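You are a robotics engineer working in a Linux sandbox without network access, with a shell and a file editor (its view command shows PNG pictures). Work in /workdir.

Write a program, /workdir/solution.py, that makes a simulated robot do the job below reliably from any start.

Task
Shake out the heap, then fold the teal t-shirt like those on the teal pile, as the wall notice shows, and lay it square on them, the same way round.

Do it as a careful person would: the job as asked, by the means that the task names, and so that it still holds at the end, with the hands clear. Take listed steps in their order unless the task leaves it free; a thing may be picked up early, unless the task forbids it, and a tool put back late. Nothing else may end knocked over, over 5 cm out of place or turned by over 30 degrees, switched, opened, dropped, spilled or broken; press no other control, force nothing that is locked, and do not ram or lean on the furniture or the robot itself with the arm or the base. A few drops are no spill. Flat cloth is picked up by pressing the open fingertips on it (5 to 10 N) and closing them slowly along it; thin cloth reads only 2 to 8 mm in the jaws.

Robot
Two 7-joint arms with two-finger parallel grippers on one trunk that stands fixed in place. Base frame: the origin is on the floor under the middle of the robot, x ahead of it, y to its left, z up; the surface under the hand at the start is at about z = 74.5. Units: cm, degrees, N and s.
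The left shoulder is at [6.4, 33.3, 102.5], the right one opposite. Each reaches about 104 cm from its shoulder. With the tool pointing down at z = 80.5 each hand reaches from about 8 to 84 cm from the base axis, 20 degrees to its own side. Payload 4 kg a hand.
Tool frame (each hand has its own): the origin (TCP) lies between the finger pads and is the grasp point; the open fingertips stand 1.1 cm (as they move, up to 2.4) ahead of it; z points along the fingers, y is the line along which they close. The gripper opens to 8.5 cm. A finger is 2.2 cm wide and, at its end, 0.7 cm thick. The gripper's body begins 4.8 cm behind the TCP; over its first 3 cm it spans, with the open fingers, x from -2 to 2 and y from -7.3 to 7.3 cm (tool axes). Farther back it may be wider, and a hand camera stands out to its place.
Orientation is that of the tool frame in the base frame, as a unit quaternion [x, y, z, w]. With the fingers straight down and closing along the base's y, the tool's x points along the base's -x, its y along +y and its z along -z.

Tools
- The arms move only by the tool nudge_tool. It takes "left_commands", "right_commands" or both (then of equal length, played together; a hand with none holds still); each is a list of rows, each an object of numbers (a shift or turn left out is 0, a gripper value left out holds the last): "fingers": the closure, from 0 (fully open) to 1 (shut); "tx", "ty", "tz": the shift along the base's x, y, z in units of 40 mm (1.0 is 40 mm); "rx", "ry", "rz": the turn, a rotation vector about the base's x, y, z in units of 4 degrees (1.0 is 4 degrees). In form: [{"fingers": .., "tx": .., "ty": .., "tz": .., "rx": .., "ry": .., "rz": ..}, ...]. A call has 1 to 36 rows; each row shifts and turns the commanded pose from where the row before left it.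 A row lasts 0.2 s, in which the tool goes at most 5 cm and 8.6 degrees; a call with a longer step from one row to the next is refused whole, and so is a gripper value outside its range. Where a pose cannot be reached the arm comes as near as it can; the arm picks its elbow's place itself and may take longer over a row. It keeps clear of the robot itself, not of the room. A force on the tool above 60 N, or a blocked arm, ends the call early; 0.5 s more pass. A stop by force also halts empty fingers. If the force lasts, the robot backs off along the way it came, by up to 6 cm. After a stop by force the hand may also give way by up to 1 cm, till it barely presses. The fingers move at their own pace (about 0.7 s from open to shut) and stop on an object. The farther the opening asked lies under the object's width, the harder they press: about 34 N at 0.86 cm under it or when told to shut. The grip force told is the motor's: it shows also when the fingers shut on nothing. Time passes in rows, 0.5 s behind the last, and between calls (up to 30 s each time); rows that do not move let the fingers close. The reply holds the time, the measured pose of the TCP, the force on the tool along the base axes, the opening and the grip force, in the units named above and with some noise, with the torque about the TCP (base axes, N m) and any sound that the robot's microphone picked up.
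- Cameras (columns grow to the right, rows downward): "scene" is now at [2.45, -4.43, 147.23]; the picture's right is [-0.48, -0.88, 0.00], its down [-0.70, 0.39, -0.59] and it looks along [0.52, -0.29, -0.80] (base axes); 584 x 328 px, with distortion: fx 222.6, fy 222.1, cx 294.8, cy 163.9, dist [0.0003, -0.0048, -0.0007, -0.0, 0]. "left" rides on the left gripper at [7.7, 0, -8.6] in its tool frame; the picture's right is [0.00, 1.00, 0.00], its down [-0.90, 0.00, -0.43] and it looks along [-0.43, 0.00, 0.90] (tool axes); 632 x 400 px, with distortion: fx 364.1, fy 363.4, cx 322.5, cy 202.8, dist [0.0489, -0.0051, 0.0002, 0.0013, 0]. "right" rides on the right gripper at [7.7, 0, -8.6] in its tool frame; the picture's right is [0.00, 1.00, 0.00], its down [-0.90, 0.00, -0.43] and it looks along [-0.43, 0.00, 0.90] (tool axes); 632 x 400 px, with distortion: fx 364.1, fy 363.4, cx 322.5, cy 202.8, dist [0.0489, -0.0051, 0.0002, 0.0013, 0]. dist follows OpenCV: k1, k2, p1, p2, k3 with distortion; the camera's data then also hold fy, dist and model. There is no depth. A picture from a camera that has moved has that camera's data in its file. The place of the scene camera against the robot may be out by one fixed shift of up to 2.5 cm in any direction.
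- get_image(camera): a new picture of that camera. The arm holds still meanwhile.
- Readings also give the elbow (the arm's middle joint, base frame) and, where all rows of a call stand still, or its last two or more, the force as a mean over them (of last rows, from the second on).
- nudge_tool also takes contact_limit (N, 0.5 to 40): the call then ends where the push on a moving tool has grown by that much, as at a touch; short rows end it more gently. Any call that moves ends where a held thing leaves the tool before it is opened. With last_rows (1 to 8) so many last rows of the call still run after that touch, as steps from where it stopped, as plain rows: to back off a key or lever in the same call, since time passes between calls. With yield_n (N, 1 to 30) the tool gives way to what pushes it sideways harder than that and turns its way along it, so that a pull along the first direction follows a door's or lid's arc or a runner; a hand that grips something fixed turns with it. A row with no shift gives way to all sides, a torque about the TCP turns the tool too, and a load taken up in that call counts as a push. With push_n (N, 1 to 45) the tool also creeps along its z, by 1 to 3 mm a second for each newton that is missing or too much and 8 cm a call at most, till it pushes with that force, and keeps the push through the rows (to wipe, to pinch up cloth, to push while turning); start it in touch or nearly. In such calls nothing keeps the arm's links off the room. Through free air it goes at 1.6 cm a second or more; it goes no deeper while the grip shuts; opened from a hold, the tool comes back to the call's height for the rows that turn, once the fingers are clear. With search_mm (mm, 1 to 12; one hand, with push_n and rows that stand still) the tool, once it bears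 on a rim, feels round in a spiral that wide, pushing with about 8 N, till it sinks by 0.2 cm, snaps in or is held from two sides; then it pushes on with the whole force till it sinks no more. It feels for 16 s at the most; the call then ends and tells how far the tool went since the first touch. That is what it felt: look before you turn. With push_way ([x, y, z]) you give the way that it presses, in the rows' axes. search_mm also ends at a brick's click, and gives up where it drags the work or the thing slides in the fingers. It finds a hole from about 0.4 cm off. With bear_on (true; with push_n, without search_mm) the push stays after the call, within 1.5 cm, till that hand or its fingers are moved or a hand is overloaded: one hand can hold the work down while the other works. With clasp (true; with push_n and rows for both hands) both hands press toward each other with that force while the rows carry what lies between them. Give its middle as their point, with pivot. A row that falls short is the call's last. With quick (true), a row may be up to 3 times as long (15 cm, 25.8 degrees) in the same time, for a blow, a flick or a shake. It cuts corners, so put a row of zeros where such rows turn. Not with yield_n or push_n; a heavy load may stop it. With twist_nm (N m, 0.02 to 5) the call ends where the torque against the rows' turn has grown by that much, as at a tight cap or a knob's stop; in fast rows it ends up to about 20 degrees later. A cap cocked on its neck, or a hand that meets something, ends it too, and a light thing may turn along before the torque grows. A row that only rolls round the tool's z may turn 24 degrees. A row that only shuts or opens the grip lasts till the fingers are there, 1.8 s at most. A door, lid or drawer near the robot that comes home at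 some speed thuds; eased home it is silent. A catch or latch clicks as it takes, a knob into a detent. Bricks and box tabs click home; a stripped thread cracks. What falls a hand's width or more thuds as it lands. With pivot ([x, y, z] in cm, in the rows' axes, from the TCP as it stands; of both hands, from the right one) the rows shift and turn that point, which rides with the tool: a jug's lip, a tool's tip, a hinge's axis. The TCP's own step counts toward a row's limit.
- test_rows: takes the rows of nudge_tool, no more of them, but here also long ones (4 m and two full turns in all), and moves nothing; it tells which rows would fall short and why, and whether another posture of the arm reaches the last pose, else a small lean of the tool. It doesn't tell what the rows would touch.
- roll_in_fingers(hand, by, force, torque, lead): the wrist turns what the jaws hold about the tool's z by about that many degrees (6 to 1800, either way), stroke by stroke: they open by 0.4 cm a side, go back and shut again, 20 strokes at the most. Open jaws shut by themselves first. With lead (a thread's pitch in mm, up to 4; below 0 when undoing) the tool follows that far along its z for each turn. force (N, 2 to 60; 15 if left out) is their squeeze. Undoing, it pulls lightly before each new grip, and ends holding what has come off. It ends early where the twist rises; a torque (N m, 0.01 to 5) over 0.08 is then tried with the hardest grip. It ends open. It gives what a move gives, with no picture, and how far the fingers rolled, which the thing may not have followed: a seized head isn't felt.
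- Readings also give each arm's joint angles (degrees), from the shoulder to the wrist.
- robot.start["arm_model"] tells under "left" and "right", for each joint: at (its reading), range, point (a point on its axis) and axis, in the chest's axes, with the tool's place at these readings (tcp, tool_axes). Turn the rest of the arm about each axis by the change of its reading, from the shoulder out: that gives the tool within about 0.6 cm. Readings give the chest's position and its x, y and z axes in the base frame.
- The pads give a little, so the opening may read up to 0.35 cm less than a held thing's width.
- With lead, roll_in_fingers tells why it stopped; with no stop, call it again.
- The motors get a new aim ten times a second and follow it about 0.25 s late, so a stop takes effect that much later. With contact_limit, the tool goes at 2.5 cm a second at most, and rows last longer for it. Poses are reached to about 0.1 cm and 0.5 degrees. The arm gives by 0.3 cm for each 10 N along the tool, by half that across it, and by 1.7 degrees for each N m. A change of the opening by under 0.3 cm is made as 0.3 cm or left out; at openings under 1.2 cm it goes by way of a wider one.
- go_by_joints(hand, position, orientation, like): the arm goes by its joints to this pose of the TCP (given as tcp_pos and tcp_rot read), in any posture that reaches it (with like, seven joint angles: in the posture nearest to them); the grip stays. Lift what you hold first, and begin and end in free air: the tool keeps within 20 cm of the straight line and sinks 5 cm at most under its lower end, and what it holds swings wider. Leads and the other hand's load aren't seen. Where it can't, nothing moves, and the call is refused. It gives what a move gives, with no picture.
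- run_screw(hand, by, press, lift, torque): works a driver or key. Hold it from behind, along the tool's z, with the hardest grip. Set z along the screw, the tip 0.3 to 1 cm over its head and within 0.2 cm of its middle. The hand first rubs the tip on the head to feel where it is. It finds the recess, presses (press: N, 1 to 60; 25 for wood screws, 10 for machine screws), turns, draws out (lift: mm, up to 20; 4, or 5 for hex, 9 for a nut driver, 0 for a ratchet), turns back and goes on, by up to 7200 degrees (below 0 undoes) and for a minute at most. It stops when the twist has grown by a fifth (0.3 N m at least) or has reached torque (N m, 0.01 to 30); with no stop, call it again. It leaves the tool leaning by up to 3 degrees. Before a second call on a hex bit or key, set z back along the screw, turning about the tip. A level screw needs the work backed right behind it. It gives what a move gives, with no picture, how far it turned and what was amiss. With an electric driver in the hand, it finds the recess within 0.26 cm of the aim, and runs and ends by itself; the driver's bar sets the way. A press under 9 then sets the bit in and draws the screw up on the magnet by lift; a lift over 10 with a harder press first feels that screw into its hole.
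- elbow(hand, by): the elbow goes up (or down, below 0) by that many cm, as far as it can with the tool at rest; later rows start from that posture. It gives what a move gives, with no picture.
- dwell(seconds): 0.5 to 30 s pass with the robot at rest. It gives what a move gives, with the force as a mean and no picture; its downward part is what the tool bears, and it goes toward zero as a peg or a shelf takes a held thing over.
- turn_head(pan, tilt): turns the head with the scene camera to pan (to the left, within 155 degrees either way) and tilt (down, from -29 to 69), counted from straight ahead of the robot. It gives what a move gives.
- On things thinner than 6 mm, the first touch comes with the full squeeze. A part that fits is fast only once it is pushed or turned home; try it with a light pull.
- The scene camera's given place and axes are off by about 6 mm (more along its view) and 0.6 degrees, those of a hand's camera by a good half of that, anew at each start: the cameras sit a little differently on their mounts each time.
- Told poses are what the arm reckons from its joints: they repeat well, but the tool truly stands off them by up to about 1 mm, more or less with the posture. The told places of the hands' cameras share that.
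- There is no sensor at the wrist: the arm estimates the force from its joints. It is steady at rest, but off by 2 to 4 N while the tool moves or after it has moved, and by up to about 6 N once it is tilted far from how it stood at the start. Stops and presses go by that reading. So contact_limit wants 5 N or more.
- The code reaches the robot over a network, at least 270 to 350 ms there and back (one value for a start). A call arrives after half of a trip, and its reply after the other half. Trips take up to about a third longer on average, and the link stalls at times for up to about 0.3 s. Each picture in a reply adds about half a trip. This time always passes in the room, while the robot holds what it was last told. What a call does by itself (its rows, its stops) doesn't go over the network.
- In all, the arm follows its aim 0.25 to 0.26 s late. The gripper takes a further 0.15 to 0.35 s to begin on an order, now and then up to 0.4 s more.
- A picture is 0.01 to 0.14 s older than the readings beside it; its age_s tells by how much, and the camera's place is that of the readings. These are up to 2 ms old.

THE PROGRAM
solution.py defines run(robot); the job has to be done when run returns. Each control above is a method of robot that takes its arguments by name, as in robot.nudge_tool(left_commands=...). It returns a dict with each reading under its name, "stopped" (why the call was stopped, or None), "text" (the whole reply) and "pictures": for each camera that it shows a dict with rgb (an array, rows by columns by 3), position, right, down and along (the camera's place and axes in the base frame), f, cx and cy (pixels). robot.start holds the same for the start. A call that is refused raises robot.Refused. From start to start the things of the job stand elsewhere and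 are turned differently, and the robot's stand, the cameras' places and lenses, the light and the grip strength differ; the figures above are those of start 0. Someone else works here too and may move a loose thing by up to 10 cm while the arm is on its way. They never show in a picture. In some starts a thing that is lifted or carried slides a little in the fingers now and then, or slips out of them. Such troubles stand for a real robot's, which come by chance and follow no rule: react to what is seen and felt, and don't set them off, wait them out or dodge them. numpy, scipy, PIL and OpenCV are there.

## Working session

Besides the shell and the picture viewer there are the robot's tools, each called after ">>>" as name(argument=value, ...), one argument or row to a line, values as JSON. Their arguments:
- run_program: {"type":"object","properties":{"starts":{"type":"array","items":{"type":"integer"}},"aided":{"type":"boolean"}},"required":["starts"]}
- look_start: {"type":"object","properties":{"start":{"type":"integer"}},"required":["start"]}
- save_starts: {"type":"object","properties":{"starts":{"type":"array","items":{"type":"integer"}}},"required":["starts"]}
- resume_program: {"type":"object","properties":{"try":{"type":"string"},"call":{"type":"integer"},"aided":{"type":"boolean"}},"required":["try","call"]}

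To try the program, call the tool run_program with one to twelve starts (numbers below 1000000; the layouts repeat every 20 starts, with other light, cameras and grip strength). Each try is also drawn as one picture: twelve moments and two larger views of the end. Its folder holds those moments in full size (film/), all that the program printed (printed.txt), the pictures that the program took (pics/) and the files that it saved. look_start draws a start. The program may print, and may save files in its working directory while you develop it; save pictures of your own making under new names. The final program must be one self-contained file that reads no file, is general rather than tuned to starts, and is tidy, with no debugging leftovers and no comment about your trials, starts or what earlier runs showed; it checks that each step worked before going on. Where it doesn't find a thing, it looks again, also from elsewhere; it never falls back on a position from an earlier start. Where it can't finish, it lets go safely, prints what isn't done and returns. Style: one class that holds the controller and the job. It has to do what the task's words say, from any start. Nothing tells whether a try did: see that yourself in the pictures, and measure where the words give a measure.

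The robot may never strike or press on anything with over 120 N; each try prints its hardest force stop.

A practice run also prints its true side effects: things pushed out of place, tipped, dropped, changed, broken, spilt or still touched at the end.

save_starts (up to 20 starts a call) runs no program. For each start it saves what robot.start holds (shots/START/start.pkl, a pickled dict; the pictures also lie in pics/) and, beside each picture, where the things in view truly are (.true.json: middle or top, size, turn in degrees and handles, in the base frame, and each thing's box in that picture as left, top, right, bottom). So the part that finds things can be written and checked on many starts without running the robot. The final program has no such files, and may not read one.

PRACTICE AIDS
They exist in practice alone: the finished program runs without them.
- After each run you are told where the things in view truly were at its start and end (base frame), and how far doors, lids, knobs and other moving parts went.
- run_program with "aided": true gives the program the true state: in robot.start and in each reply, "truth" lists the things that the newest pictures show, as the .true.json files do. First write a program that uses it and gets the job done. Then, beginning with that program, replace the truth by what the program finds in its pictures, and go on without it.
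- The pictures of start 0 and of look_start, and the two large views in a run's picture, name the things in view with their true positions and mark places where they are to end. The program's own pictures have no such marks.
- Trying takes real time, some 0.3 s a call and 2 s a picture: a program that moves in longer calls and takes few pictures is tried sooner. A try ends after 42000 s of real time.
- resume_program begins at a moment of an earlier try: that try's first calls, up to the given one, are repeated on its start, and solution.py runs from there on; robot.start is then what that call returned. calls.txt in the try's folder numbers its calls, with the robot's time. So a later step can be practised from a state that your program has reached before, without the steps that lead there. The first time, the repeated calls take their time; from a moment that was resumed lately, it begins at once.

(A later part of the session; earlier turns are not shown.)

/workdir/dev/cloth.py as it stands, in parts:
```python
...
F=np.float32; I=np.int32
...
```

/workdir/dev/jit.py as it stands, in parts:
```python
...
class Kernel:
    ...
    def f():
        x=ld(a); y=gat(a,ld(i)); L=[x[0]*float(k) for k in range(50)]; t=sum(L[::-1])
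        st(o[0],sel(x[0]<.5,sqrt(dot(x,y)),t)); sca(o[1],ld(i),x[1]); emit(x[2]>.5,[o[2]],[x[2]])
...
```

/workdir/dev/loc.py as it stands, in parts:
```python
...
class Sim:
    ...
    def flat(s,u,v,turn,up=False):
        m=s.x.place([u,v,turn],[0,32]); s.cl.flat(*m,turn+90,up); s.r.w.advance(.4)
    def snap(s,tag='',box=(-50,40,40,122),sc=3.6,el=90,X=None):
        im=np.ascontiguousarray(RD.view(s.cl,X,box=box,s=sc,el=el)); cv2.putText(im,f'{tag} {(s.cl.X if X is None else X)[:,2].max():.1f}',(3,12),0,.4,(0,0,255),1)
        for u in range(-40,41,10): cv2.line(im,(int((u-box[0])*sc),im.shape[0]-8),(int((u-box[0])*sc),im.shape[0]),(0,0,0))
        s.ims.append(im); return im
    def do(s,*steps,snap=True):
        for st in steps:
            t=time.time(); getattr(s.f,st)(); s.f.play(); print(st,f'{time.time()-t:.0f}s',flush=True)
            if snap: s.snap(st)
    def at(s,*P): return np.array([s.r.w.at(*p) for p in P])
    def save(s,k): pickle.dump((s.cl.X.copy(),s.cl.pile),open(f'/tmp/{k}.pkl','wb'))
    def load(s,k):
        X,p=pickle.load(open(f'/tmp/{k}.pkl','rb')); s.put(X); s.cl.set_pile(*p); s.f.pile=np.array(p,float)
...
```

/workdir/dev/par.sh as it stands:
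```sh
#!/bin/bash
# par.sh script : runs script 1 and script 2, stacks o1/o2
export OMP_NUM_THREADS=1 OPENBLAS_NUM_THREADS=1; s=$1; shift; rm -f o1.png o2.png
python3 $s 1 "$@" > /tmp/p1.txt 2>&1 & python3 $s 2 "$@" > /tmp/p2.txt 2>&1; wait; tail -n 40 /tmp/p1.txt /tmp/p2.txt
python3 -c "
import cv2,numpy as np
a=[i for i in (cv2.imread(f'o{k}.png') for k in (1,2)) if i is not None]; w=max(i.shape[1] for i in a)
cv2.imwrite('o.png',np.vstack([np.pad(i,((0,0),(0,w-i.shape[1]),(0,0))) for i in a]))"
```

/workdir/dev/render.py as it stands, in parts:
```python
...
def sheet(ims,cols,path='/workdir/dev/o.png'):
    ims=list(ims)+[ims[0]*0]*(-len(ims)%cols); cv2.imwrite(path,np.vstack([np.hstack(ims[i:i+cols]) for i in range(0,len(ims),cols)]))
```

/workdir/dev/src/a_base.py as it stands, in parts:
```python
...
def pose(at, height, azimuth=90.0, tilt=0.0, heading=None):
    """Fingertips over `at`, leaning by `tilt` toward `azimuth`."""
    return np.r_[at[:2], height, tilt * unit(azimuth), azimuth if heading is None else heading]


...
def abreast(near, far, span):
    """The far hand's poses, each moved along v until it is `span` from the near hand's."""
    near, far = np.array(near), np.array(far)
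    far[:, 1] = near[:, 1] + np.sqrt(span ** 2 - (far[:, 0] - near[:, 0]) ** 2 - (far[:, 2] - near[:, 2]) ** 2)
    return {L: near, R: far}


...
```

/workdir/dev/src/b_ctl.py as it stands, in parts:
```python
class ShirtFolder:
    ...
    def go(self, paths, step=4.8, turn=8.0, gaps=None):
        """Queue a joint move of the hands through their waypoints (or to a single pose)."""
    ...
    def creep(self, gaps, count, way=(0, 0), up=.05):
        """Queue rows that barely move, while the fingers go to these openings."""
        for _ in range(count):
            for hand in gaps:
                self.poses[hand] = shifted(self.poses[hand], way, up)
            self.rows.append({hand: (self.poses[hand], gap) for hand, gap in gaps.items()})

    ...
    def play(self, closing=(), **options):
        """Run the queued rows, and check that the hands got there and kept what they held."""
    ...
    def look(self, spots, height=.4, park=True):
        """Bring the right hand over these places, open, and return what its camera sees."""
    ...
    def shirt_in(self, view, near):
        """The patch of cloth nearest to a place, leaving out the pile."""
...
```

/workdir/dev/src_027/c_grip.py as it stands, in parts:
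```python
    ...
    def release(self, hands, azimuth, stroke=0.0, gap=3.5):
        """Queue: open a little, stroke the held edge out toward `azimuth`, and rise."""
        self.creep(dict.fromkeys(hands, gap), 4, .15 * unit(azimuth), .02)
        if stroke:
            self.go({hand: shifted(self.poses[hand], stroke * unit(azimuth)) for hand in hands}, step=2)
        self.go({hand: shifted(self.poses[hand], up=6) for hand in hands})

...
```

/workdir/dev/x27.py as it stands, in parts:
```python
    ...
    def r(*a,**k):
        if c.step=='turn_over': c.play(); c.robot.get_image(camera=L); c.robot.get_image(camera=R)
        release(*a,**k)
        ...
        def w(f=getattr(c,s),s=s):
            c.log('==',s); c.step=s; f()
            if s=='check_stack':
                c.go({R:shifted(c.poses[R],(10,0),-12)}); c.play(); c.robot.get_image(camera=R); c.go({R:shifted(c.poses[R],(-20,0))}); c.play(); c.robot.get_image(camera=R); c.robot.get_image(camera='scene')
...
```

View /workdir/dev/o.png

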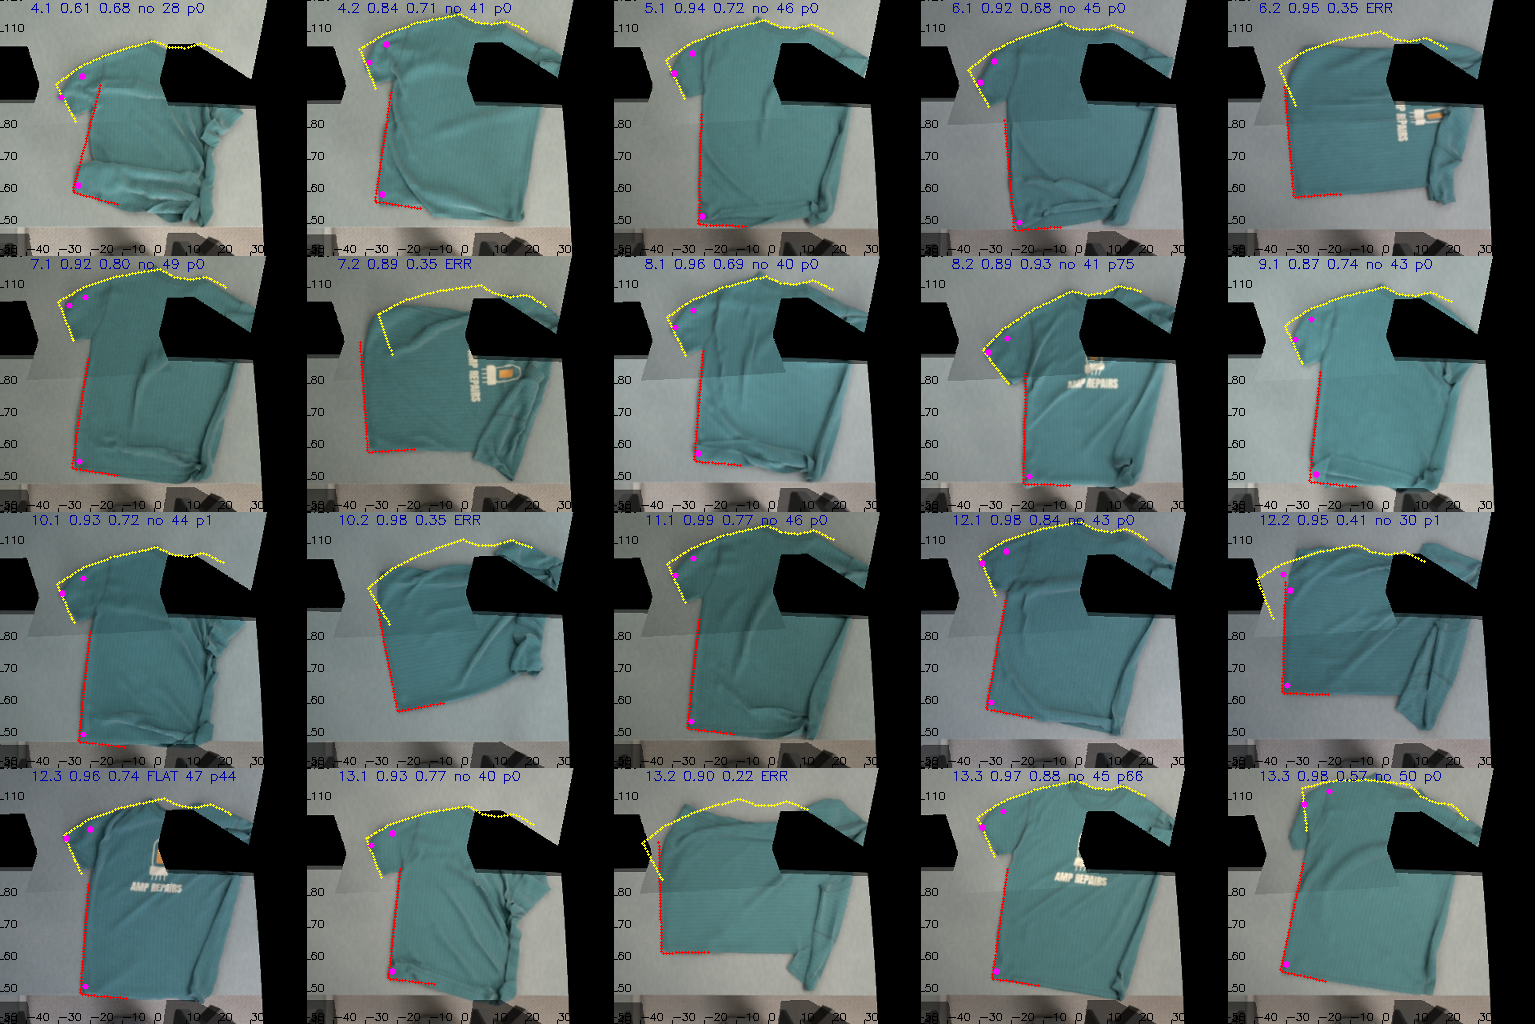

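```bash
cd /workdir/runs; for n in 4 5 7 9 10 11 12 13; do echo "-- $n"; awk '/^== lay_by_a_side/{c++} c==1' 027_start$n/log.txt | awk '/^== fold_right/{exit} /^== let_go/{exit} {print}' | grep -E "^#.*(\(|pic)|grips|fit" | grep -vE "look|pic right$" | cut -c1-230 | sed -E 's/ q[-0-9,]+//g; s/ +/ /g' | head -12; done
```

```text
-- 4
#19 pic right shirt [[-34.9, 52.0, 0.2], [-7.7, 76.3, 0.1], [34.1, 57.8, 1.6], [-21.8, 79.5, 0.1]] neck [14.5 69.7 0.2] open 0.39 top 6.2
 fit lay_by_a_side [-32.9 20.7 -43.3] 0.95
 grips [('r', [-15.2, 78.0], [5.0, 9.0, 62.0])]
#20[61.6|2490] pinch<lay_by_a_side(14) R[-14.9 78.7 -0. ] F[ 0 -2 10] g5.60
#21[64.2|2650] pinch<lay_by_a_side(6) R[-14.6 78.5 1.4] F[ 0 -1 2] g0.43
#24 pic right shirt [[12.4, 57.3, 3.0], [-23.0, 60.0, 0.2], [-22.8, 91.3, 0.1], [20.9, 86.2, 2.0]] neck [ 6.3 103.4 0.2] open 0.61 top 4.5
 fit find_side [ -3.6 54.2 -14.1] 0.62
 fit find_side [-3.8 39.9 -9.6] 0.8
-- 5
#19 pic right shirt [[-34.2, 45.5, 5.1], [-8.3, 69.9, 0.1], [35.2, 53.7, 0.7], [-16.5, 83.2, 0.1]] neck [18.9 78.6 0.2] open 0.52 top 7.5
 fit lay_by_a_side [-18. 24. -34.2] 0.88
 grips [('r', [-9.6, 83.3], [3.0, 9.0, 71.0])]
#20[60.8|2342] pinch<lay_by_a_side(14) R[-9.4 84. -0. ] F[0 2 8] g5.61
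#21[64.2|2533] pinch<lay_by_a_side(6) R[-9.3 84. 1.4] F[ 0 1 -1] g0.25
#24 pic right shirt [[11.9, 51.3, 2.4], [-21.1, 50.8, 1.5], [-26.0, 99.8, 0.1], [23.1, 101.2, 0.5]] neck [ 3.8 111.7 0.2] open 0.82 top 5.4
 fit find_side [ 0.8 49.1 -1.5] 0.95
 fit find_side [-3.6 47.1 -8.2] 0.86
 grips [('l', [-20.3, 52.2], [0.0, 10.0, 88.0]), ('r', [-23.8, 103.1], [-1.0, 33.0, 92.0])]
#27[88.3|3114] pinch<lay_face_down(14) L[-20.2 53. 0.1] F[-1 0 8] g4.56 R[-23.9 104. 0.5] F[-1 2 4] g5.49
#28[91.3|3242] pinch<lay_face_down(6) L[-20.2 52.7 1.6] F[ 0 0 -1] g0.25 R[-23.5 104.2 1.7] F[-1 2 -1] g0.31
#29[97.0|3516] lay_face_down<attempt(20) L[16.3 56.1 58. ] F[1 1 1] g0.28 R[ 31.4 102.8 66.1] F[ 0 2 -1] g0.31
-- 7
#21 pic right shirt [[-33.8, 46.5, 5.2], [-5.7, 73.0, 0.2], [38.6, 56.9, 1.9], [-12.3, 85.1, 0.1]] neck [23.2 74.2 0.2] open 0.51 top 6.9
 fit lay_by_a_side [-24.1 27.4 -45. ] 0.99
 grips [('r', [-4.7, 84.1], [5.0, 9.0, 60.0])]
#23[66.2|2714] pinch<lay_by_a_side(14) R[-4.4 84.7 -0.1] F[-2 -1 8] g5.56
#24[69.1|2855] pinch<lay_by_a_side(6) R[-4.3 84.6 1.4] F[1 0 1] g0.31
#27 pic right shirt [[12.3, 49.4, 1.8], [-25.0, 53.2, 0.2], [-25.0, 105.1, 0.7], [24.3, 101.0, 0.5]] neck [ 7.1 113.1 0.2] open 0.86 top 4.8
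 fit find_side [-3.4 50.1 -8.4] 0.92
 fit find_side [ -6.9 49.5 -13.6] 0.84
 grips [('l', [-23.4, 55.6], [1.0, 10.0, 82.0]), ('r', [-21.8, 107.1], [3.0, 41.0, 86.0])]
#30[92.8|3374] pinch<lay_face_down(14) L[-23.2 56.3 0.1] F[-1 -1 6] g4.52 R[-21.8 108.1 0.6] F[0 2 6] g5.51
#31[96.2|3609] pinch<lay_face_down(6) L[-23.3 56.2 1.6] F[2 0 0] g0.39 R[-21.4 108.1 1.9] F[-1 1 1] g0.31
#32[101.1|3949] lay_face_down<attempt(20) L[16.3 56.1 58.1] F[ 1 -1 0] g0.39 R[ 31.3 102.8 66. ] F[0 0 1] g0.29
-- 9
#21 pic right shirt [[-34.2, 49.8, 3.1], [-8.3, 65.7, 0.1], [34.0, 56.5, 2.5], [-13.3, 82.6, 0.1]] neck [20.7 72.5 0.2] open 0.49 top 8.3
 fit lay_by_a_side [-25.7 25.2 -44.3] 0.95
 grips [('r', [-7.0, 82.1], [5.0, 9.0, 61.0])]
#22[63.7|2385] pinch<lay_by_a_side(14) R[-6.7 82.9 -0. ] F[ 0 -1 10] g5.59
#23[66.3|2556] pinch<lay_by_a_side(6) R[-6.5 82.7 1.3] F[0 1 2] g0.39
#26 pic right shirt [[14.0, 54.0, 2.6], [-17.5, 51.4, 1.3], [-22.8, 95.6, 0.1], [25.2, 94.1, 0.7]] neck [ 6.6 107.6 0.2] open 0.79 top 5.1
 fit find_side [-0.4 46.6 -6.1] 0.87
 fit find_side [ -4.2 43.4 -10.1] 0.8
 grips [('l', [-20.4, 51.3], [1.0, 10.0, 84.0]), ('r', [-22.6, 100.0], [0.0, 26.0, 90.0])]
#29[89.6|3128] pinch<lay_face_down(14) L[-20.3 52.1 0.2] F[0 0 6] g4.55 R[-22.6 101. 0.3] F[-1 0 7] g5.59
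#30[92.4|3241] pinch<lay_face_down(6) L[-20.2 51.9 1.6] F[-1 1 1] g0.29 R[-22.4 100.9 1.7] F[-2 -1 -1] g0.36
#31[98.2|3575] lay_face_down<attempt(20) L[16.3 56.1 58. ] F[1 3 0] g0.29 R[ 31.4 102.8 65.9] F[0 2 2] g0.36
-- 10
#21 pic right shirt [[-34.6, 51.7, 2.6], [-8.1, 71.9, 0.2], [35.4, 57.9, 1.6], [-14.3, 82.6, 0.1]] neck [20.4 71.3 0.2] open 0.49 top 6.9
 fit lay_by_a_side [-28.3 24.1 -46.1] 0.95
 grips [('r', [-7.8, 80.4], [5.0, 9.0, 59.0])]
#22[68.8|2584] pinch<lay_by_a_side(14) R[-7.7 81. -0.1] F[ 0 -2 8] g5.55
#23[70.9|2706] pinch<lay_by_a_side(6) R[-7.2 80.9 1.3] F[ 1 -1 1] g1.65
#24[72.7|2802] pinch<lay_by_a_side(1) R[-7.5 81. 1.9] F[1 0 1] g0.25
#27 pic right shirt [[16.1, 55.2, 1.8], [-23.1, 47.2, -0.7], [-24.7, 97.4, 0.8], [22.3, 88.5, 1.5]] neck [ 7.8 106. 0.2] open 0.75 top 5.0
 fit find_side [-1.3 45.3 -6.4] 0.95
 fit find_side [ -7.6 42. -14. ] 0.87
 grips [('l', [-22.1, 50.2], [1.0, 10.0, 84.0]), ('r', [-22.1, 99.7], [2.0, 26.0, 86.0])]
#30[95.3|3358] pinch<lay_face_down(14) L[-22. 50.9 0.1] F[-1 0 6] g4.53 R[-22.2 100.8 0.3] F[ 1 -1 7] g5.55
#31[98.6|3690] pinch<lay_face_down(6) L[-22. 50.7 1.6] F[-1 1 -1] g0.40 R[-21.9 100.6 1.7] F[-1 -1 1] g0.28
-- 11
#21 pic right shirt [[-34.1, 46.7, 6.1], [-6.6, 71.5, 1.1], [35.6, 58.5, 0.1], [-9.9, 84.4, 0.1]] neck [23.3 72.4 0.2] open 0.48 top 7.1
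 fit lay_by_a_side [-24.5 27.4 -45.9] 0.88
 grips [('r', [-4.2, 83.8], [5.0, 9.0, 59.0])]
#22[67.2|2649] pinch<lay_by_a_side(14) R[-3.9 84.5 -0. ] F[ 0 0 10] g5.62
#23[69.2|2751] pinch<lay_by_a_side(6) R[-3.6 84.3 1.3] F[0 1 1] g0.43
#26 pic right shirt [[11.4, 48.9, 1.8], [-24.7, 52.6, 0.7], [-24.0, 101.8, 0.1], [25.9, 100.0, 1.7]] neck [ 6.5 113.4 0.2] open 0.85 top 4.0
 fit find_side [-3. 49.6 -6.6] 0.99
 fit find_side [-4.1 49. -8.9] 0.84
 grips [('l', [-23.8, 54.5], [1.0, 10.0, 83.0]), ('r', [-23.6, 105.2], [-1.0, 37.0, 91.0])]
#30[95.4|3291] pinch<lay_face_down(14) L[-23.7 55.2 0.1] F[ 0 -2 7] g4.61 R[-23.7 106.2 0.5] F[-1 0 6] g5.51
#31[98.2|3430] pinch<lay_face_down(6) L[-23.8 55.1 1.8] F[1 1 0] g0.32 R[-23.3 106.2 2. ] F[0 0 2] g0.47
#32[103.8|3821] lay_face_down<attempt(20) L[16.4 56.1 57.9] F[ 1 -2 1] g0.32 R[ 31.4 102.8 66. ] F[-1 1 2] g0.47
-- 12
#24 pic right shirt [[-35.9, 49.5, 3.4], [-6.2, 73.7, 0.1], [32.7, 55.8, 0.1], [-5.9, 83.5, 0.1]] neck [26.2 75.2 0.2] open 0.45 top 6.0
 fit lay_by_a_side [-13.5 26.5 -38.9] 0.76
 grips [('r', [-0.3, 84.9], [4.0, 9.0, 66.0])]
#25[73.0|2689] pinch<lay_by_a_side(14) R[-0.2 85.6 -0.1] F[-1 -1 10] g5.57
#26[75.6|2805] pinch<lay_by_a_side(6) R[ 0.2 85.5 1.3] F[-1 0 -1] g0.44
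#29 pic right shirt [[12.7, 50.9, 3.2], [-27.6, 58.6, 0.4], [-25.5, 104.1, 0.1], [25.8, 101.0, 1.0]] neck [ 7.4 114.1 0.2] open 0.83 top 3.6
 fit find_side [ -5.7 54.2 -10.3] 0.98
 fit find_side [ -7.1 50.3 -13.8] 0.9
 grips [('l', [-26.2, 60.5], [3.0, 15.0, 80.0]), ('r', [-21.8, 108.0], [3.0, 43.0, 86.0])]
#32[99.5|3310] pinch<lay_face_down(14) L[-26.1 61.5 0.2] F[-2 -1 5] g4.53 R[-21.9 108.9 0.7] F[0 0 6] g5.57
#33[102.8|3481] pinch<lay_face_down(6) L[-25.8 61.3 1.6] F[-1 1 1] g0.23 R[-21.6 108.8 2. ] F[1 1 1] g0.21
#34[107.8|3770] lay_face_down<attempt(20) L[16.4 56.1 58.2] F[-4 1 0] g0.23 R[ 31.4 102.8 65.9] F[0 0 2] g0.21
-- 13
#19 pic right shirt [[-34.0, 47.6, 3.6], [-7.9, 67.3, 0.2], [35.6, 56.4, 1.1], [-14.6, 80.9, 0.1]] neck [20.4 70.4 0.3] open 0.5 top 7.2
 fit lay_by_a_side [-27.1 23.4 -45. ] 0.96
 grips [('r', [-7.8, 80.1], [5.0, 9.0, 60.0])]
#20[62.0|2599] pinch<lay_by_a_side(14) R[-7.5 80.6 -0.1] F[ 0 -1 9] g5.54
#21[64.2|2716] pinch<lay_by_a_side(6) R[-7.3 80.7 1.5] F[1 0 1] g0.23
#22[66.0|2811] pinch<lay_by_a_side(1) R[-7.4 80.7 1.9] F[0 1 1] g0.23
#25 pic right shirt [[13.0, 51.6, 2.1], [-20.6, 59.3, 1.7], [-24.9, 97.7, 0.3], [21.8, 85.6, 1.6]] neck [ 8.6 104. 0.2] open 0.69 top 5.2
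 fit find_side [-0.3 51.6 -6.3] 0.95
 fit find_side [ -9.6 41.6 -16.6] 0.91
```

```bash
cd /workdir/dev; sed -n 1,200p cloth.py | grep -nE "def |class " ; cat render.py | head -50; cat > l3.py <<'EOF'
from loc import *
k=int(sys.argv[1])
def chain(seed,Lb):
    S=Sim(Lb=Lb); x=S.x; f=S.f; L,R=x.L,x.R
    S.flat(-5,52,(-20,10,25,-5)[seed],up=seed%2==0)
    tip=S.at((37,50.5))[0][:2]; f.end=tip
    f.find_heap=lambda:f.shirt_in(f.look([tip,(-5,75)],1),tip)
    o=f.lay_to_the_right
    def l(): o(); f.play(); S.snap('right')
    f.lay_to_the_right=l
    o2=f.fold_left_side
    def l2(a): o2(a); f.play(); S.snap('left')
    f.fold_left_side=l2
    o3=f.find_side
    def l3(*a): r=o3(*a); print('side',a[0],r.body,r.arm,r.flat,round(r.cloth.printed),flush=True); return r
    f.find_side=l3
    try: S.do('hang_and_shake',snap=False); S.do('spread_by_the_ends'); S.do('lay_by_a_side',snap=False); S.do('fold_sides','fold_hem'); S.save(f'pk{seed}')
    except RuntimeError as e: print('ERR',e); S.snap('err')
    return S.ims
RD.sheet(chain(k-1,1.7),5,f'o{k}.png')
EOF
time ./par.sh l3.py
```

```text
7:def seg(a,b,h):
9:def mesh(h,H=HALF):
33:def batches(C,dummy,rng):
42:class Cloth:
43:    def __init__(s,h=1.9,Lb=1.3,mu_t=.5,mu_c=.4,th=.2,dt=6e-4,drag=1.0,H=HALF):
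64:        def integrate():
68:        def stretch():
71:        def bend():
76:        def world():
78:            def push(X,dist,nv,mu):
95:            def broad():
98:            def geom(a,b):
114:            def mix(arr,ii,Wk):
118:            def narrow():
124:            def setup():
134:            def solve():
140:            def save():
144:        def xbroad():
146:        def cross(a,b): return [a[1]*b[2]-a[2]*b[1],a[2]*b[0]-a[0]*b[2],a[0]*b[1]-a[1]*b[0]]
147:        def xnarrow():
156:    def set_pile(s,u,v,deg): s.pile=(u,v,deg); s.p[2:6]=u,v,np.cos(np.radians(deg)),np.sin(np.radians(deg))
158:    def X(s): return s.x[:,:s.n].T
159:    def flat(s,u,v,deg,face_up=False):
162:    def near(s,px,py): return int(np.argmin(np.hypot(s.M[:,0]-px,s.M[:,1]-py)))
163:    def contacts(s,T):
185:    def untangle(s):
import numpy as np, cv2
def raster(uv,z,T,W,H):
    """returns triangle id, barycentrics, depth per pixel"""
    P=uv[T].astype(np.float32); Zt=z[T]; ok=(Zt.min(1)>1.0)
    lo=np.maximum(np.ceil(P.min(1)),0).astype(int); hi=np.minimum(np.floor(P.max(1)),[W-1,H-1]).astype(int); sz=hi-lo+1
    e1=P[:,1]-P[:,0]; e2=P[:,2]-P[:,0]; det=e1[:,0]*e2[:,1]-e1[:,1]*e2[:,0]
    ids=np.nonzero(ok&(sz>0).all(1)&(np.abs(det)>1e-6))[0]; D=np.zeros(W*H,np.float32); tid=np.full(W*H,-1); B=np.zeros((W*H,2),np.float32)
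    cnt=sz[ids].prod(1); cs=np.cumsum(cnt)
    for part in np.split(ids,np.searchsorted(cs,np.arange(1,cs[-1]//1500000+1)*1500000) if len(ids) else []):
        if not len(part): continue
        c=sz[part].prod(1); t=np.repeat(part,c); k=np.arange(c.sum())-np.repeat(np.cumsum(c)-c,c); y,x=np.divmod(k,sz[t,0]); x+=lo[t,0]; y+=lo[t,1]
        dx=(x-P[t,0,0]).astype(np.float32); dy=(y-P[t,0,1]).astype(np.float32); a=(dx*e2[t,1]-dy*e2[t,0])/det[t]; b=(dy*e1[t,0]-dx*e1[t,1])/det[t]
        m=(a>=0)&(b>=0)&(a+b<=1); t,a,b,px=t[m],a[m],b[m],(y*W+x)[m]
        iz=((1-a-b)/Zt[t,0]+a/Zt[t,1]+b/Zt[t,2]).astype(np.float32); np.maximum.at(D,px,iz); m=D[px]==iz
        tid[px[m]]=t[m]; B[px[m],0]=a[m]; B[px[m],1]=b[m]
    return tid,B,np.where(D>0,1/np.maximum(D,1e-9),1e4)
def print_colour(x,y):
    """colour of the shirt's front at pattern x,y"""
    c=np.tile(np.array([50,104,108],np.float32),(len(x),1)); d=67-y; ax=np.abs(x)
    c[((ax<2.6)&(d>16.5)&(d<26)&~((ax<1.9)&(d>17.3)&(d<25.6)))|((ax<2.8)&(d>26)&(d<29.5))|((ax<8)&(d>31)&(d<34.5)&(np.sin(x*4.5)>-.6))]=(205,202,178)
    c[(ax<1.1)&(d>19.8)&(d<25)]=(210,130,55); return c
def cloth_pixels(cl,X,tid,B,view):
    T=cl.T; fn=np.cross(X[T[:,1]]-X[T[:,0]],X[T[:,2]]-X[T[:,0]]); fn/=np.linalg.norm(fn,axis=1)[:,None]+1e-9
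    vn=np.zeros((2,len(X),3)); np.add.at(vn,(np.repeat(cl.side,3),T.ravel()),np.repeat(fn,3,0))
    w=np.c_[1-B.sum(1),B]; n=(vn[cl.side[tid][:,None],T[tid]]*w[...,None]).sum(1); n/=np.linalg.norm(n,axis=1)[:,None]+1e-9
    out=(fn[tid]*view).sum(1)<0; n*=np.where(out,1,-1)[:,None]; m=(cl.M[T[tid],:2]*w[...,None]).sum(1)
    c=print_colour(np.where(out&(cl.side[tid]==1),m[:,0],99),m[:,1])
    return c*(.62+.42*np.clip(n@np.array([.25,-.35,.9]),-.3,1))[:,None]
def ao(img,D,sc):
    d=np.minimum(D,300).astype(np.float32); o=np.clip((d-cv2.GaussianBlur(np.minimum(d,cv2.erode(d,np.ones((9,9)))+4),(0,0),sc)).clip(0,2)*.28,0,.4)
    return img*(1-o*(d<cv2.erode(d,np.ones((9,9)))+8))[...,None]
def view(cl,X=None,box=(-70,90,35,123),s=3.,el=90):
    """debug view, orthographic from above (el=90) or obliquely from the robot's side"""
    X=np.array(cl.X if X is None else X,float); W,H=int((box[1]-box[0])*s),int((box[3]-box[2])*s); e=np.radians(el)
    pr=lambda X:np.c_[(X[:,0]-box[0])*s,(box[3]-(box[2]+(X[:,1]-box[2])*np.sin(e)+X[:,2]*np.cos(e)))*s]
    tid,B,D=raster(pr(X),250-X[:,2]*np.sin(e)+X[:,1]*np.cos(e),cl.T,W,H); img=np.full((H*W,3),150,np.float32); m=tid>=0
    img=img.reshape(H,W,3); u,v,a=cl.pile; a=np.radians(a); c=np.array([[-14.3,-18.6],[14.3,-18.6],[14.3,18.6],[-14.3,18.6]])@np.array([[np.cos(a),np.sin(a)],[-np.sin(a),np.cos(a)]])+[u,v]
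    cv2.fillPoly(img,[pr(np.c_[c,np.full(4,3.9)]).round().astype(np.int32)],(190,120,120)); cv2.polylines(img,[pr(np.array([[-66,48.4,0],[126,48.4,0],[126,121,0],[-66,121,0.]])).astype(np.int32)],True,(90,60,30))
    img=img.reshape(-1,3); img[m]=cloth_pixels(cl,X,tid[m],B[m],np.array([0,np.cos(e),-np.sin(e)]))*1.35
    return ao(img.reshape(H,W,3),np.where(m,D,250 if el==90 else D[m].max()).reshape(H,W),2).clip(0,255).astype(np.uint8)[...,::-1].copy()
def sheet(ims,cols,path='/workdir/dev/o.png'):
    ims=list(ims)+[ims[0]*0]*(-len(ims)%cols); cv2.imwrite(path,np.vstack([np.hstack(ims[i:i+cols]) for i in range(0,len(ims),cols)]))
==> /tmp/p1.txt <==
hang_and_shake 27s
spread_by_the_ends 22s
lay_by_a_side 34s
ERR the shirt does not lie open

==> /tmp/p2.txt <==
hang_and_shake 24s
spread_by_the_ends 22s
lay_by_a_side 30s
side -1 [ 5.5 52.8 -5.2] [  6.4  49.  -10.3] False 0
side 1 [ -2.9  59.  -20.7] [ 4.5 48.9 -6.8] False 0
    clear (8.6, 2.2, 0.2, 10)
    clear (8.7, 1.9, 0.2, 5)
    clear (8.7, 1.9, 0.2, 0)
    clear (8.7, 1.9, 0.2, 0)
    clear (8.6, 1.9, 0.2, 5)
    clear (8.6, 1.9, 0.2, 0)
side -1 [ 7.6 51.3  3.7] [ 6.2 44.9 -5.9] False 0
side 1 [ -3.2  56.3 -11.7] [10.9 45.2 16.8] False 0
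    clear (3.6, 2.2, 0.2, 10)
    clear (3.8, 1.9, 0.2, 5)
    clear (7.5, 1.9, 0.2, 0)
side -1 [  3.4  53.7 -22.3] [  3.4  48.8 -28.6] False 0
side 1 [ -2.6  56.3 -12.6] [ 9.7 47.5  9.1] False 0
    clear (3.0, 1.9, 0.2, 12)
    clear (2.9, 1.9, 0.2, 5)
    clear (6.5, 1.9, 0.2, 0)
side -1 [ -0.4  56.  -37.7] [  6.5  48.4 -31.9] False 0
side 1 [ -4.2  58.  -17.2] [-11.2  65.2 -23. ] False 0
    clear (6.9, 2.2, 0.2, 10)
    clear (7.2, 1.9, 0.2, 5)
    clear (10.2, 2.1, 0.2, 0)
side -1 [ -2.   53.3 -32.7] [  8.6  44.5 -20.3] False 0
side 1 [ -3.   54.4 -11.2] [ -7.6  59.2 -13.8] False 0
    clear (3.2, 2.2, 0.2, 10)
    clear (3.2, 1.9, 0.2, 5)
    clear (6.8, 1.9, 0.2, 0)
ERR the shirt does not come to lie flat
real	3m8.575s
user	4m31.903s
sys	0m0.790s
```

View /workdir/dev/o.png

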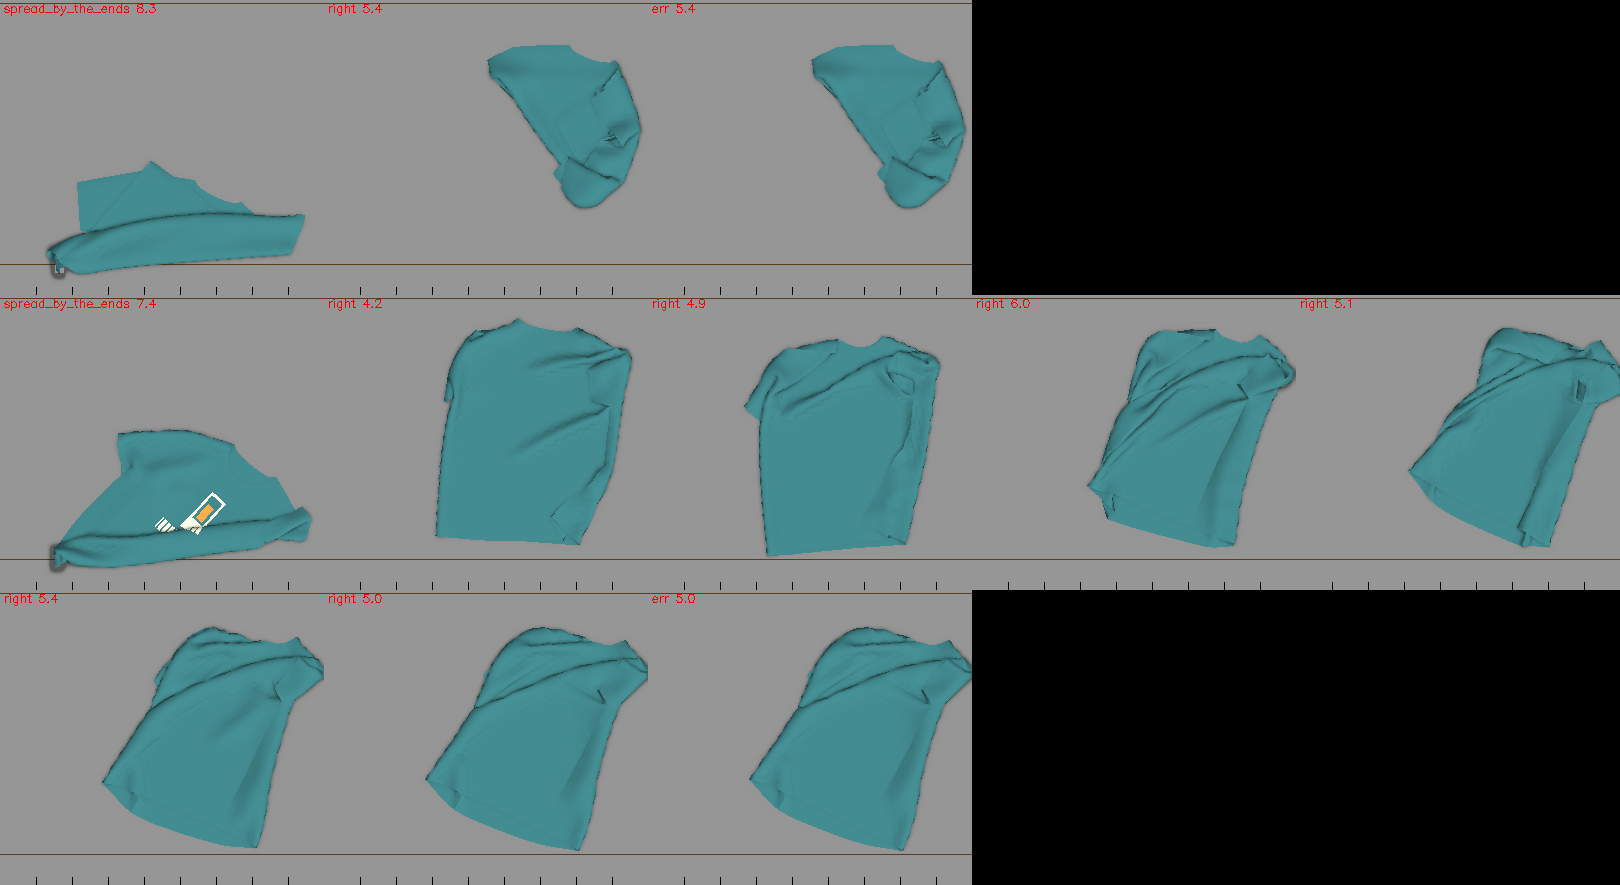

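```bash
cd /workdir/dev; cat > l4.py <<'EOF'
from loc import *
k=int(sys.argv[1])
def front(S,X,tag=''):
    X=np.array(X,float); Y=np.c_[X[:,0],X[:,2]+45,-X[:,1]+130]; p=S.cl.pile; S.cl.pile=(300,0,0); S.snap(tag,X=Y,sc=2.6); S.cl.pile=p
S=Sim(Lb=(1.7,2.2)[k-1]); x=S.x; f=S.f; L,R=x.L,x.R
S.flat(-5,52,10,up=False); tip=S.at((37,50.5))[0][:2]; f.end=tip
f.find_heap=lambda:f.shirt_in(f.look([tip,(-5,75)],1),tip)
S.do('hang_and_shake','spread_by_the_ends',snap=False)
o=f.lay_to_the_right
def l():
    S.r.film=[]; o(); f.play()
    for h in S.r.w.h: pass
f.lay_to_the_right=l
pin=f.pinch
def p(*a,**k):
    pin(*a,**k)
    for h in S.r.w.h: print(S.cl.M[h.ids,:2].round().tolist())
f.pinch=p
S.do('lay_by_a_side',snap=False); F=S.r.film; n=len(F); print(n)
for i in np.linspace(n*.3,n*.85,5).astype(int): front(S,F[i],str(i))
i=int(n*.45); X=np.array(F[i],float); Y=np.c_[X[:,1]-80,X[:,2]+45,-X[:,0]+60]; S.cl.pile=(300,0,0); S.snap('side',X=Y,sc=2.6); S.snap(sc=2.6)
RD.sheet(S.ims,7,f'o{k}.png')
EOF
time ./par.sh l4.py
```

```text
==> /tmp/p1.txt <==
hang_and_shake 27s
spread_by_the_ends 22s
[[-25.0, 4.0], [-25.0, 2.0], [-21.0, 0.0], [-19.0, 0.0], [-24.0, 2.0], [-22.0, 2.0], [-20.0, 2.0], [-18.0, 2.0], [-23.0, 3.0], [-21.0, 3.0], [-23.0, 0.0], [-21.0, 0.0], [-19.0, 0.0], [-23.0, 2.0], [-21.0, 2.0], [-19.0, 2.0], [-24.0, 4.0], [-22.0, 4.0]]
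[[-27.0, 58.0], [-29.0, 56.0], [-31.0, 55.0], [-32.0, 54.0], [-29.0, 48.0], [-27.0, 48.0], [-29.0, 50.0], [-28.0, 50.0], [-26.0, 50.0], [-24.0, 50.0], [-32.0, 52.0], [-30.0, 52.0], [-29.0, 52.0], [-27.0, 52.0], [-25.0, 52.0], [-23.0, 52.0], [-31.0, 53.0], [-30.0, 53.0], [-24.0, 53.0], [-29.0, 55.0]]
lay_by_a_side 28s
36

==> /tmp/p2.txt <==
hang_and_shake 23s
spread_by_the_ends 28s
Traceback (most recent call last):
  File "/workdir/dev/l4.py", line 19, in <module>
    S.do('lay_by_a_side',snap=False); F=S.r.film; n=len(F); print(n)
    ~~~~^^^^^^^^^^^^^^^^^^^^^^^^^^^^
  File "/workdir/dev/loc.py", line 56, in do
    t=time.time(); getattr(s.f,st)(); s.f.play(); print(st,f'{time.time()-t:.0f}s',flush=True)
                   ~~~~~~~~~~~~~~~^^
  File "<string>", line 599, in lay_by_a_side
RuntimeError: no sleeve lies free beside the corner that is held[ WARN:0@0.016] global loadsave.cpp:275 findDecoder imread_('o2.png'): can't open/read file: check file path/integrity

real	1m18.932s
user	2m16.984s
sys	0m0.536s
```

View /workdir/dev/o.png

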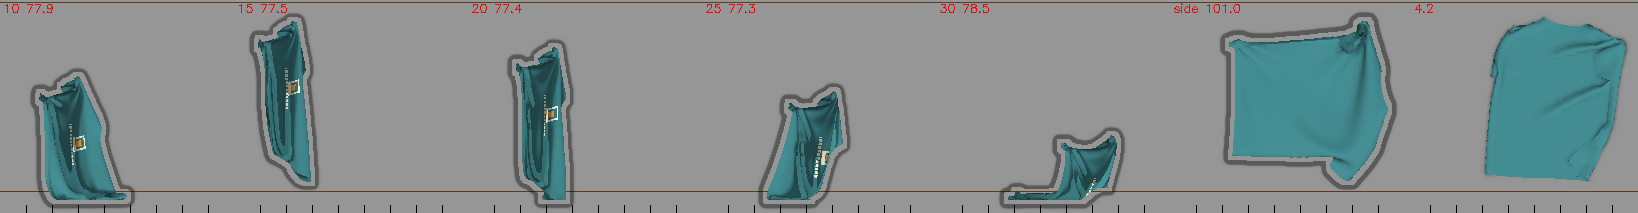

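```bash
cd /workdir/dev; cat >> loc.py <<'EOF'
def branch(S,jobs,par=1):
    """run each job (callable) in a forked copy; gather the images"""
    out=[]; tag=os.getpid()
    for a in range(0,len(jobs),par):
        ps=[]
        for i in range(a,min(a+par,len(jobs))):
            sys.stdout.flush(); p=os.fork()
            if not p:
                S.ims=[]
                try: jobs[i]()
                except Exception as e: print('ERR',i,repr(e)); S.snap('err')
                pickle.dump(S.ims,open(f'/tmp/br{tag}_{i}.pkl','wb')); sys.stdout.flush(); os._exit(0)
            ps.append(p)
        for p in ps: os.waitpid(p,0)
    for i in range(len(jobs)): out+=pickle.load(open(f'/tmp/br{tag}_{i}.pkl','rb'))
    return out
EOF
cat > l5.py <<'EOF'
from loc import *
k=int(sys.argv[1])
S=Sim(Lb=(1.7,2.0)[k-1]); x=S.x; f=S.f; L,R=x.L,x.R; pose=x.pose
S.flat(-5,52,(10,-10)[k-1],up=False); tip=S.at((37,50.5))[0][:2]; f.end=tip
f.find_heap=lambda:f.shirt_in(f.look([tip,(-5,75)],1),tip)
S.do('hang_and_shake',snap=False); S.do('spread_by_the_ends')
f.lay_to_the_right=lambda:None
S.do('lay_by_a_side',snap=False)
def lay(tag,a,b,span=50.5):
    def j():
        f.go(x.abreast([pose(p[:2],*p[2:]) for p in a[:2]],[pose((p[0],0),*p[1:]) for p in b[:2]],span)); f.creep({L:0,R:0},2)
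        f.go(x.abreast([pose(p[:2],*p[2:]) for p in a[2:]],[pose((p[0],0),*p[1:]) for p in b[2:]],span)); f.release((L,R),0,gap=4.5); f.play(); S.snap(tag)
    return j
A=[(-28,50,24,90,35),(-32,45,58,92,55),(-29,55,45,90,45),(9,55.5,10,70,30),(16,55.5,4,65,30)]
J=[lay('up',A,[(-20,30,95,50),(-42,67,125,80),(-26,53,112,70),(19,11,88,28),(26,4,84,25)]),
   lay('up95',A,[(-20,30,95,50),(-42,68,105,80),(-24,54,100,70),(21,11,88,28),(27,4,84,25)]),
   lay('flat',[(-28,50,24,90,35),(-36,45,58,94,55),(-29,55,45,90,45),(9,55.5,10,70,30),(16,55.5,4,65,30)],[(-20,30,95,50),(-42,66,120,80),(-19,54,110,70),(23,11,88,28),(29,4,84,25)]),
   lay('old',[(-30,55,24,90,35),(-40,56,59,95,55),(9,55.5,10,70,30),(16,55.5,4,65,30)],[(-16,30,92,50),(-33,67,116,80),(23,11,85,25),(30,4,80,20)])]
RD.sheet(S.ims+branch(S,J),5,f'o{k}.png')
EOF
time ./par.sh l5.py
```

```text
==> /tmp/p1.txt <==
hang_and_shake 25s
spread_by_the_ends 19s
lay_by_a_side 11s

==> /tmp/p2.txt <==
hang_and_shake 22s
spread_by_the_ends 14s
lay_by_a_side 12s
real	1m49.155s
user	3m24.191s
sys	0m0.928s
```

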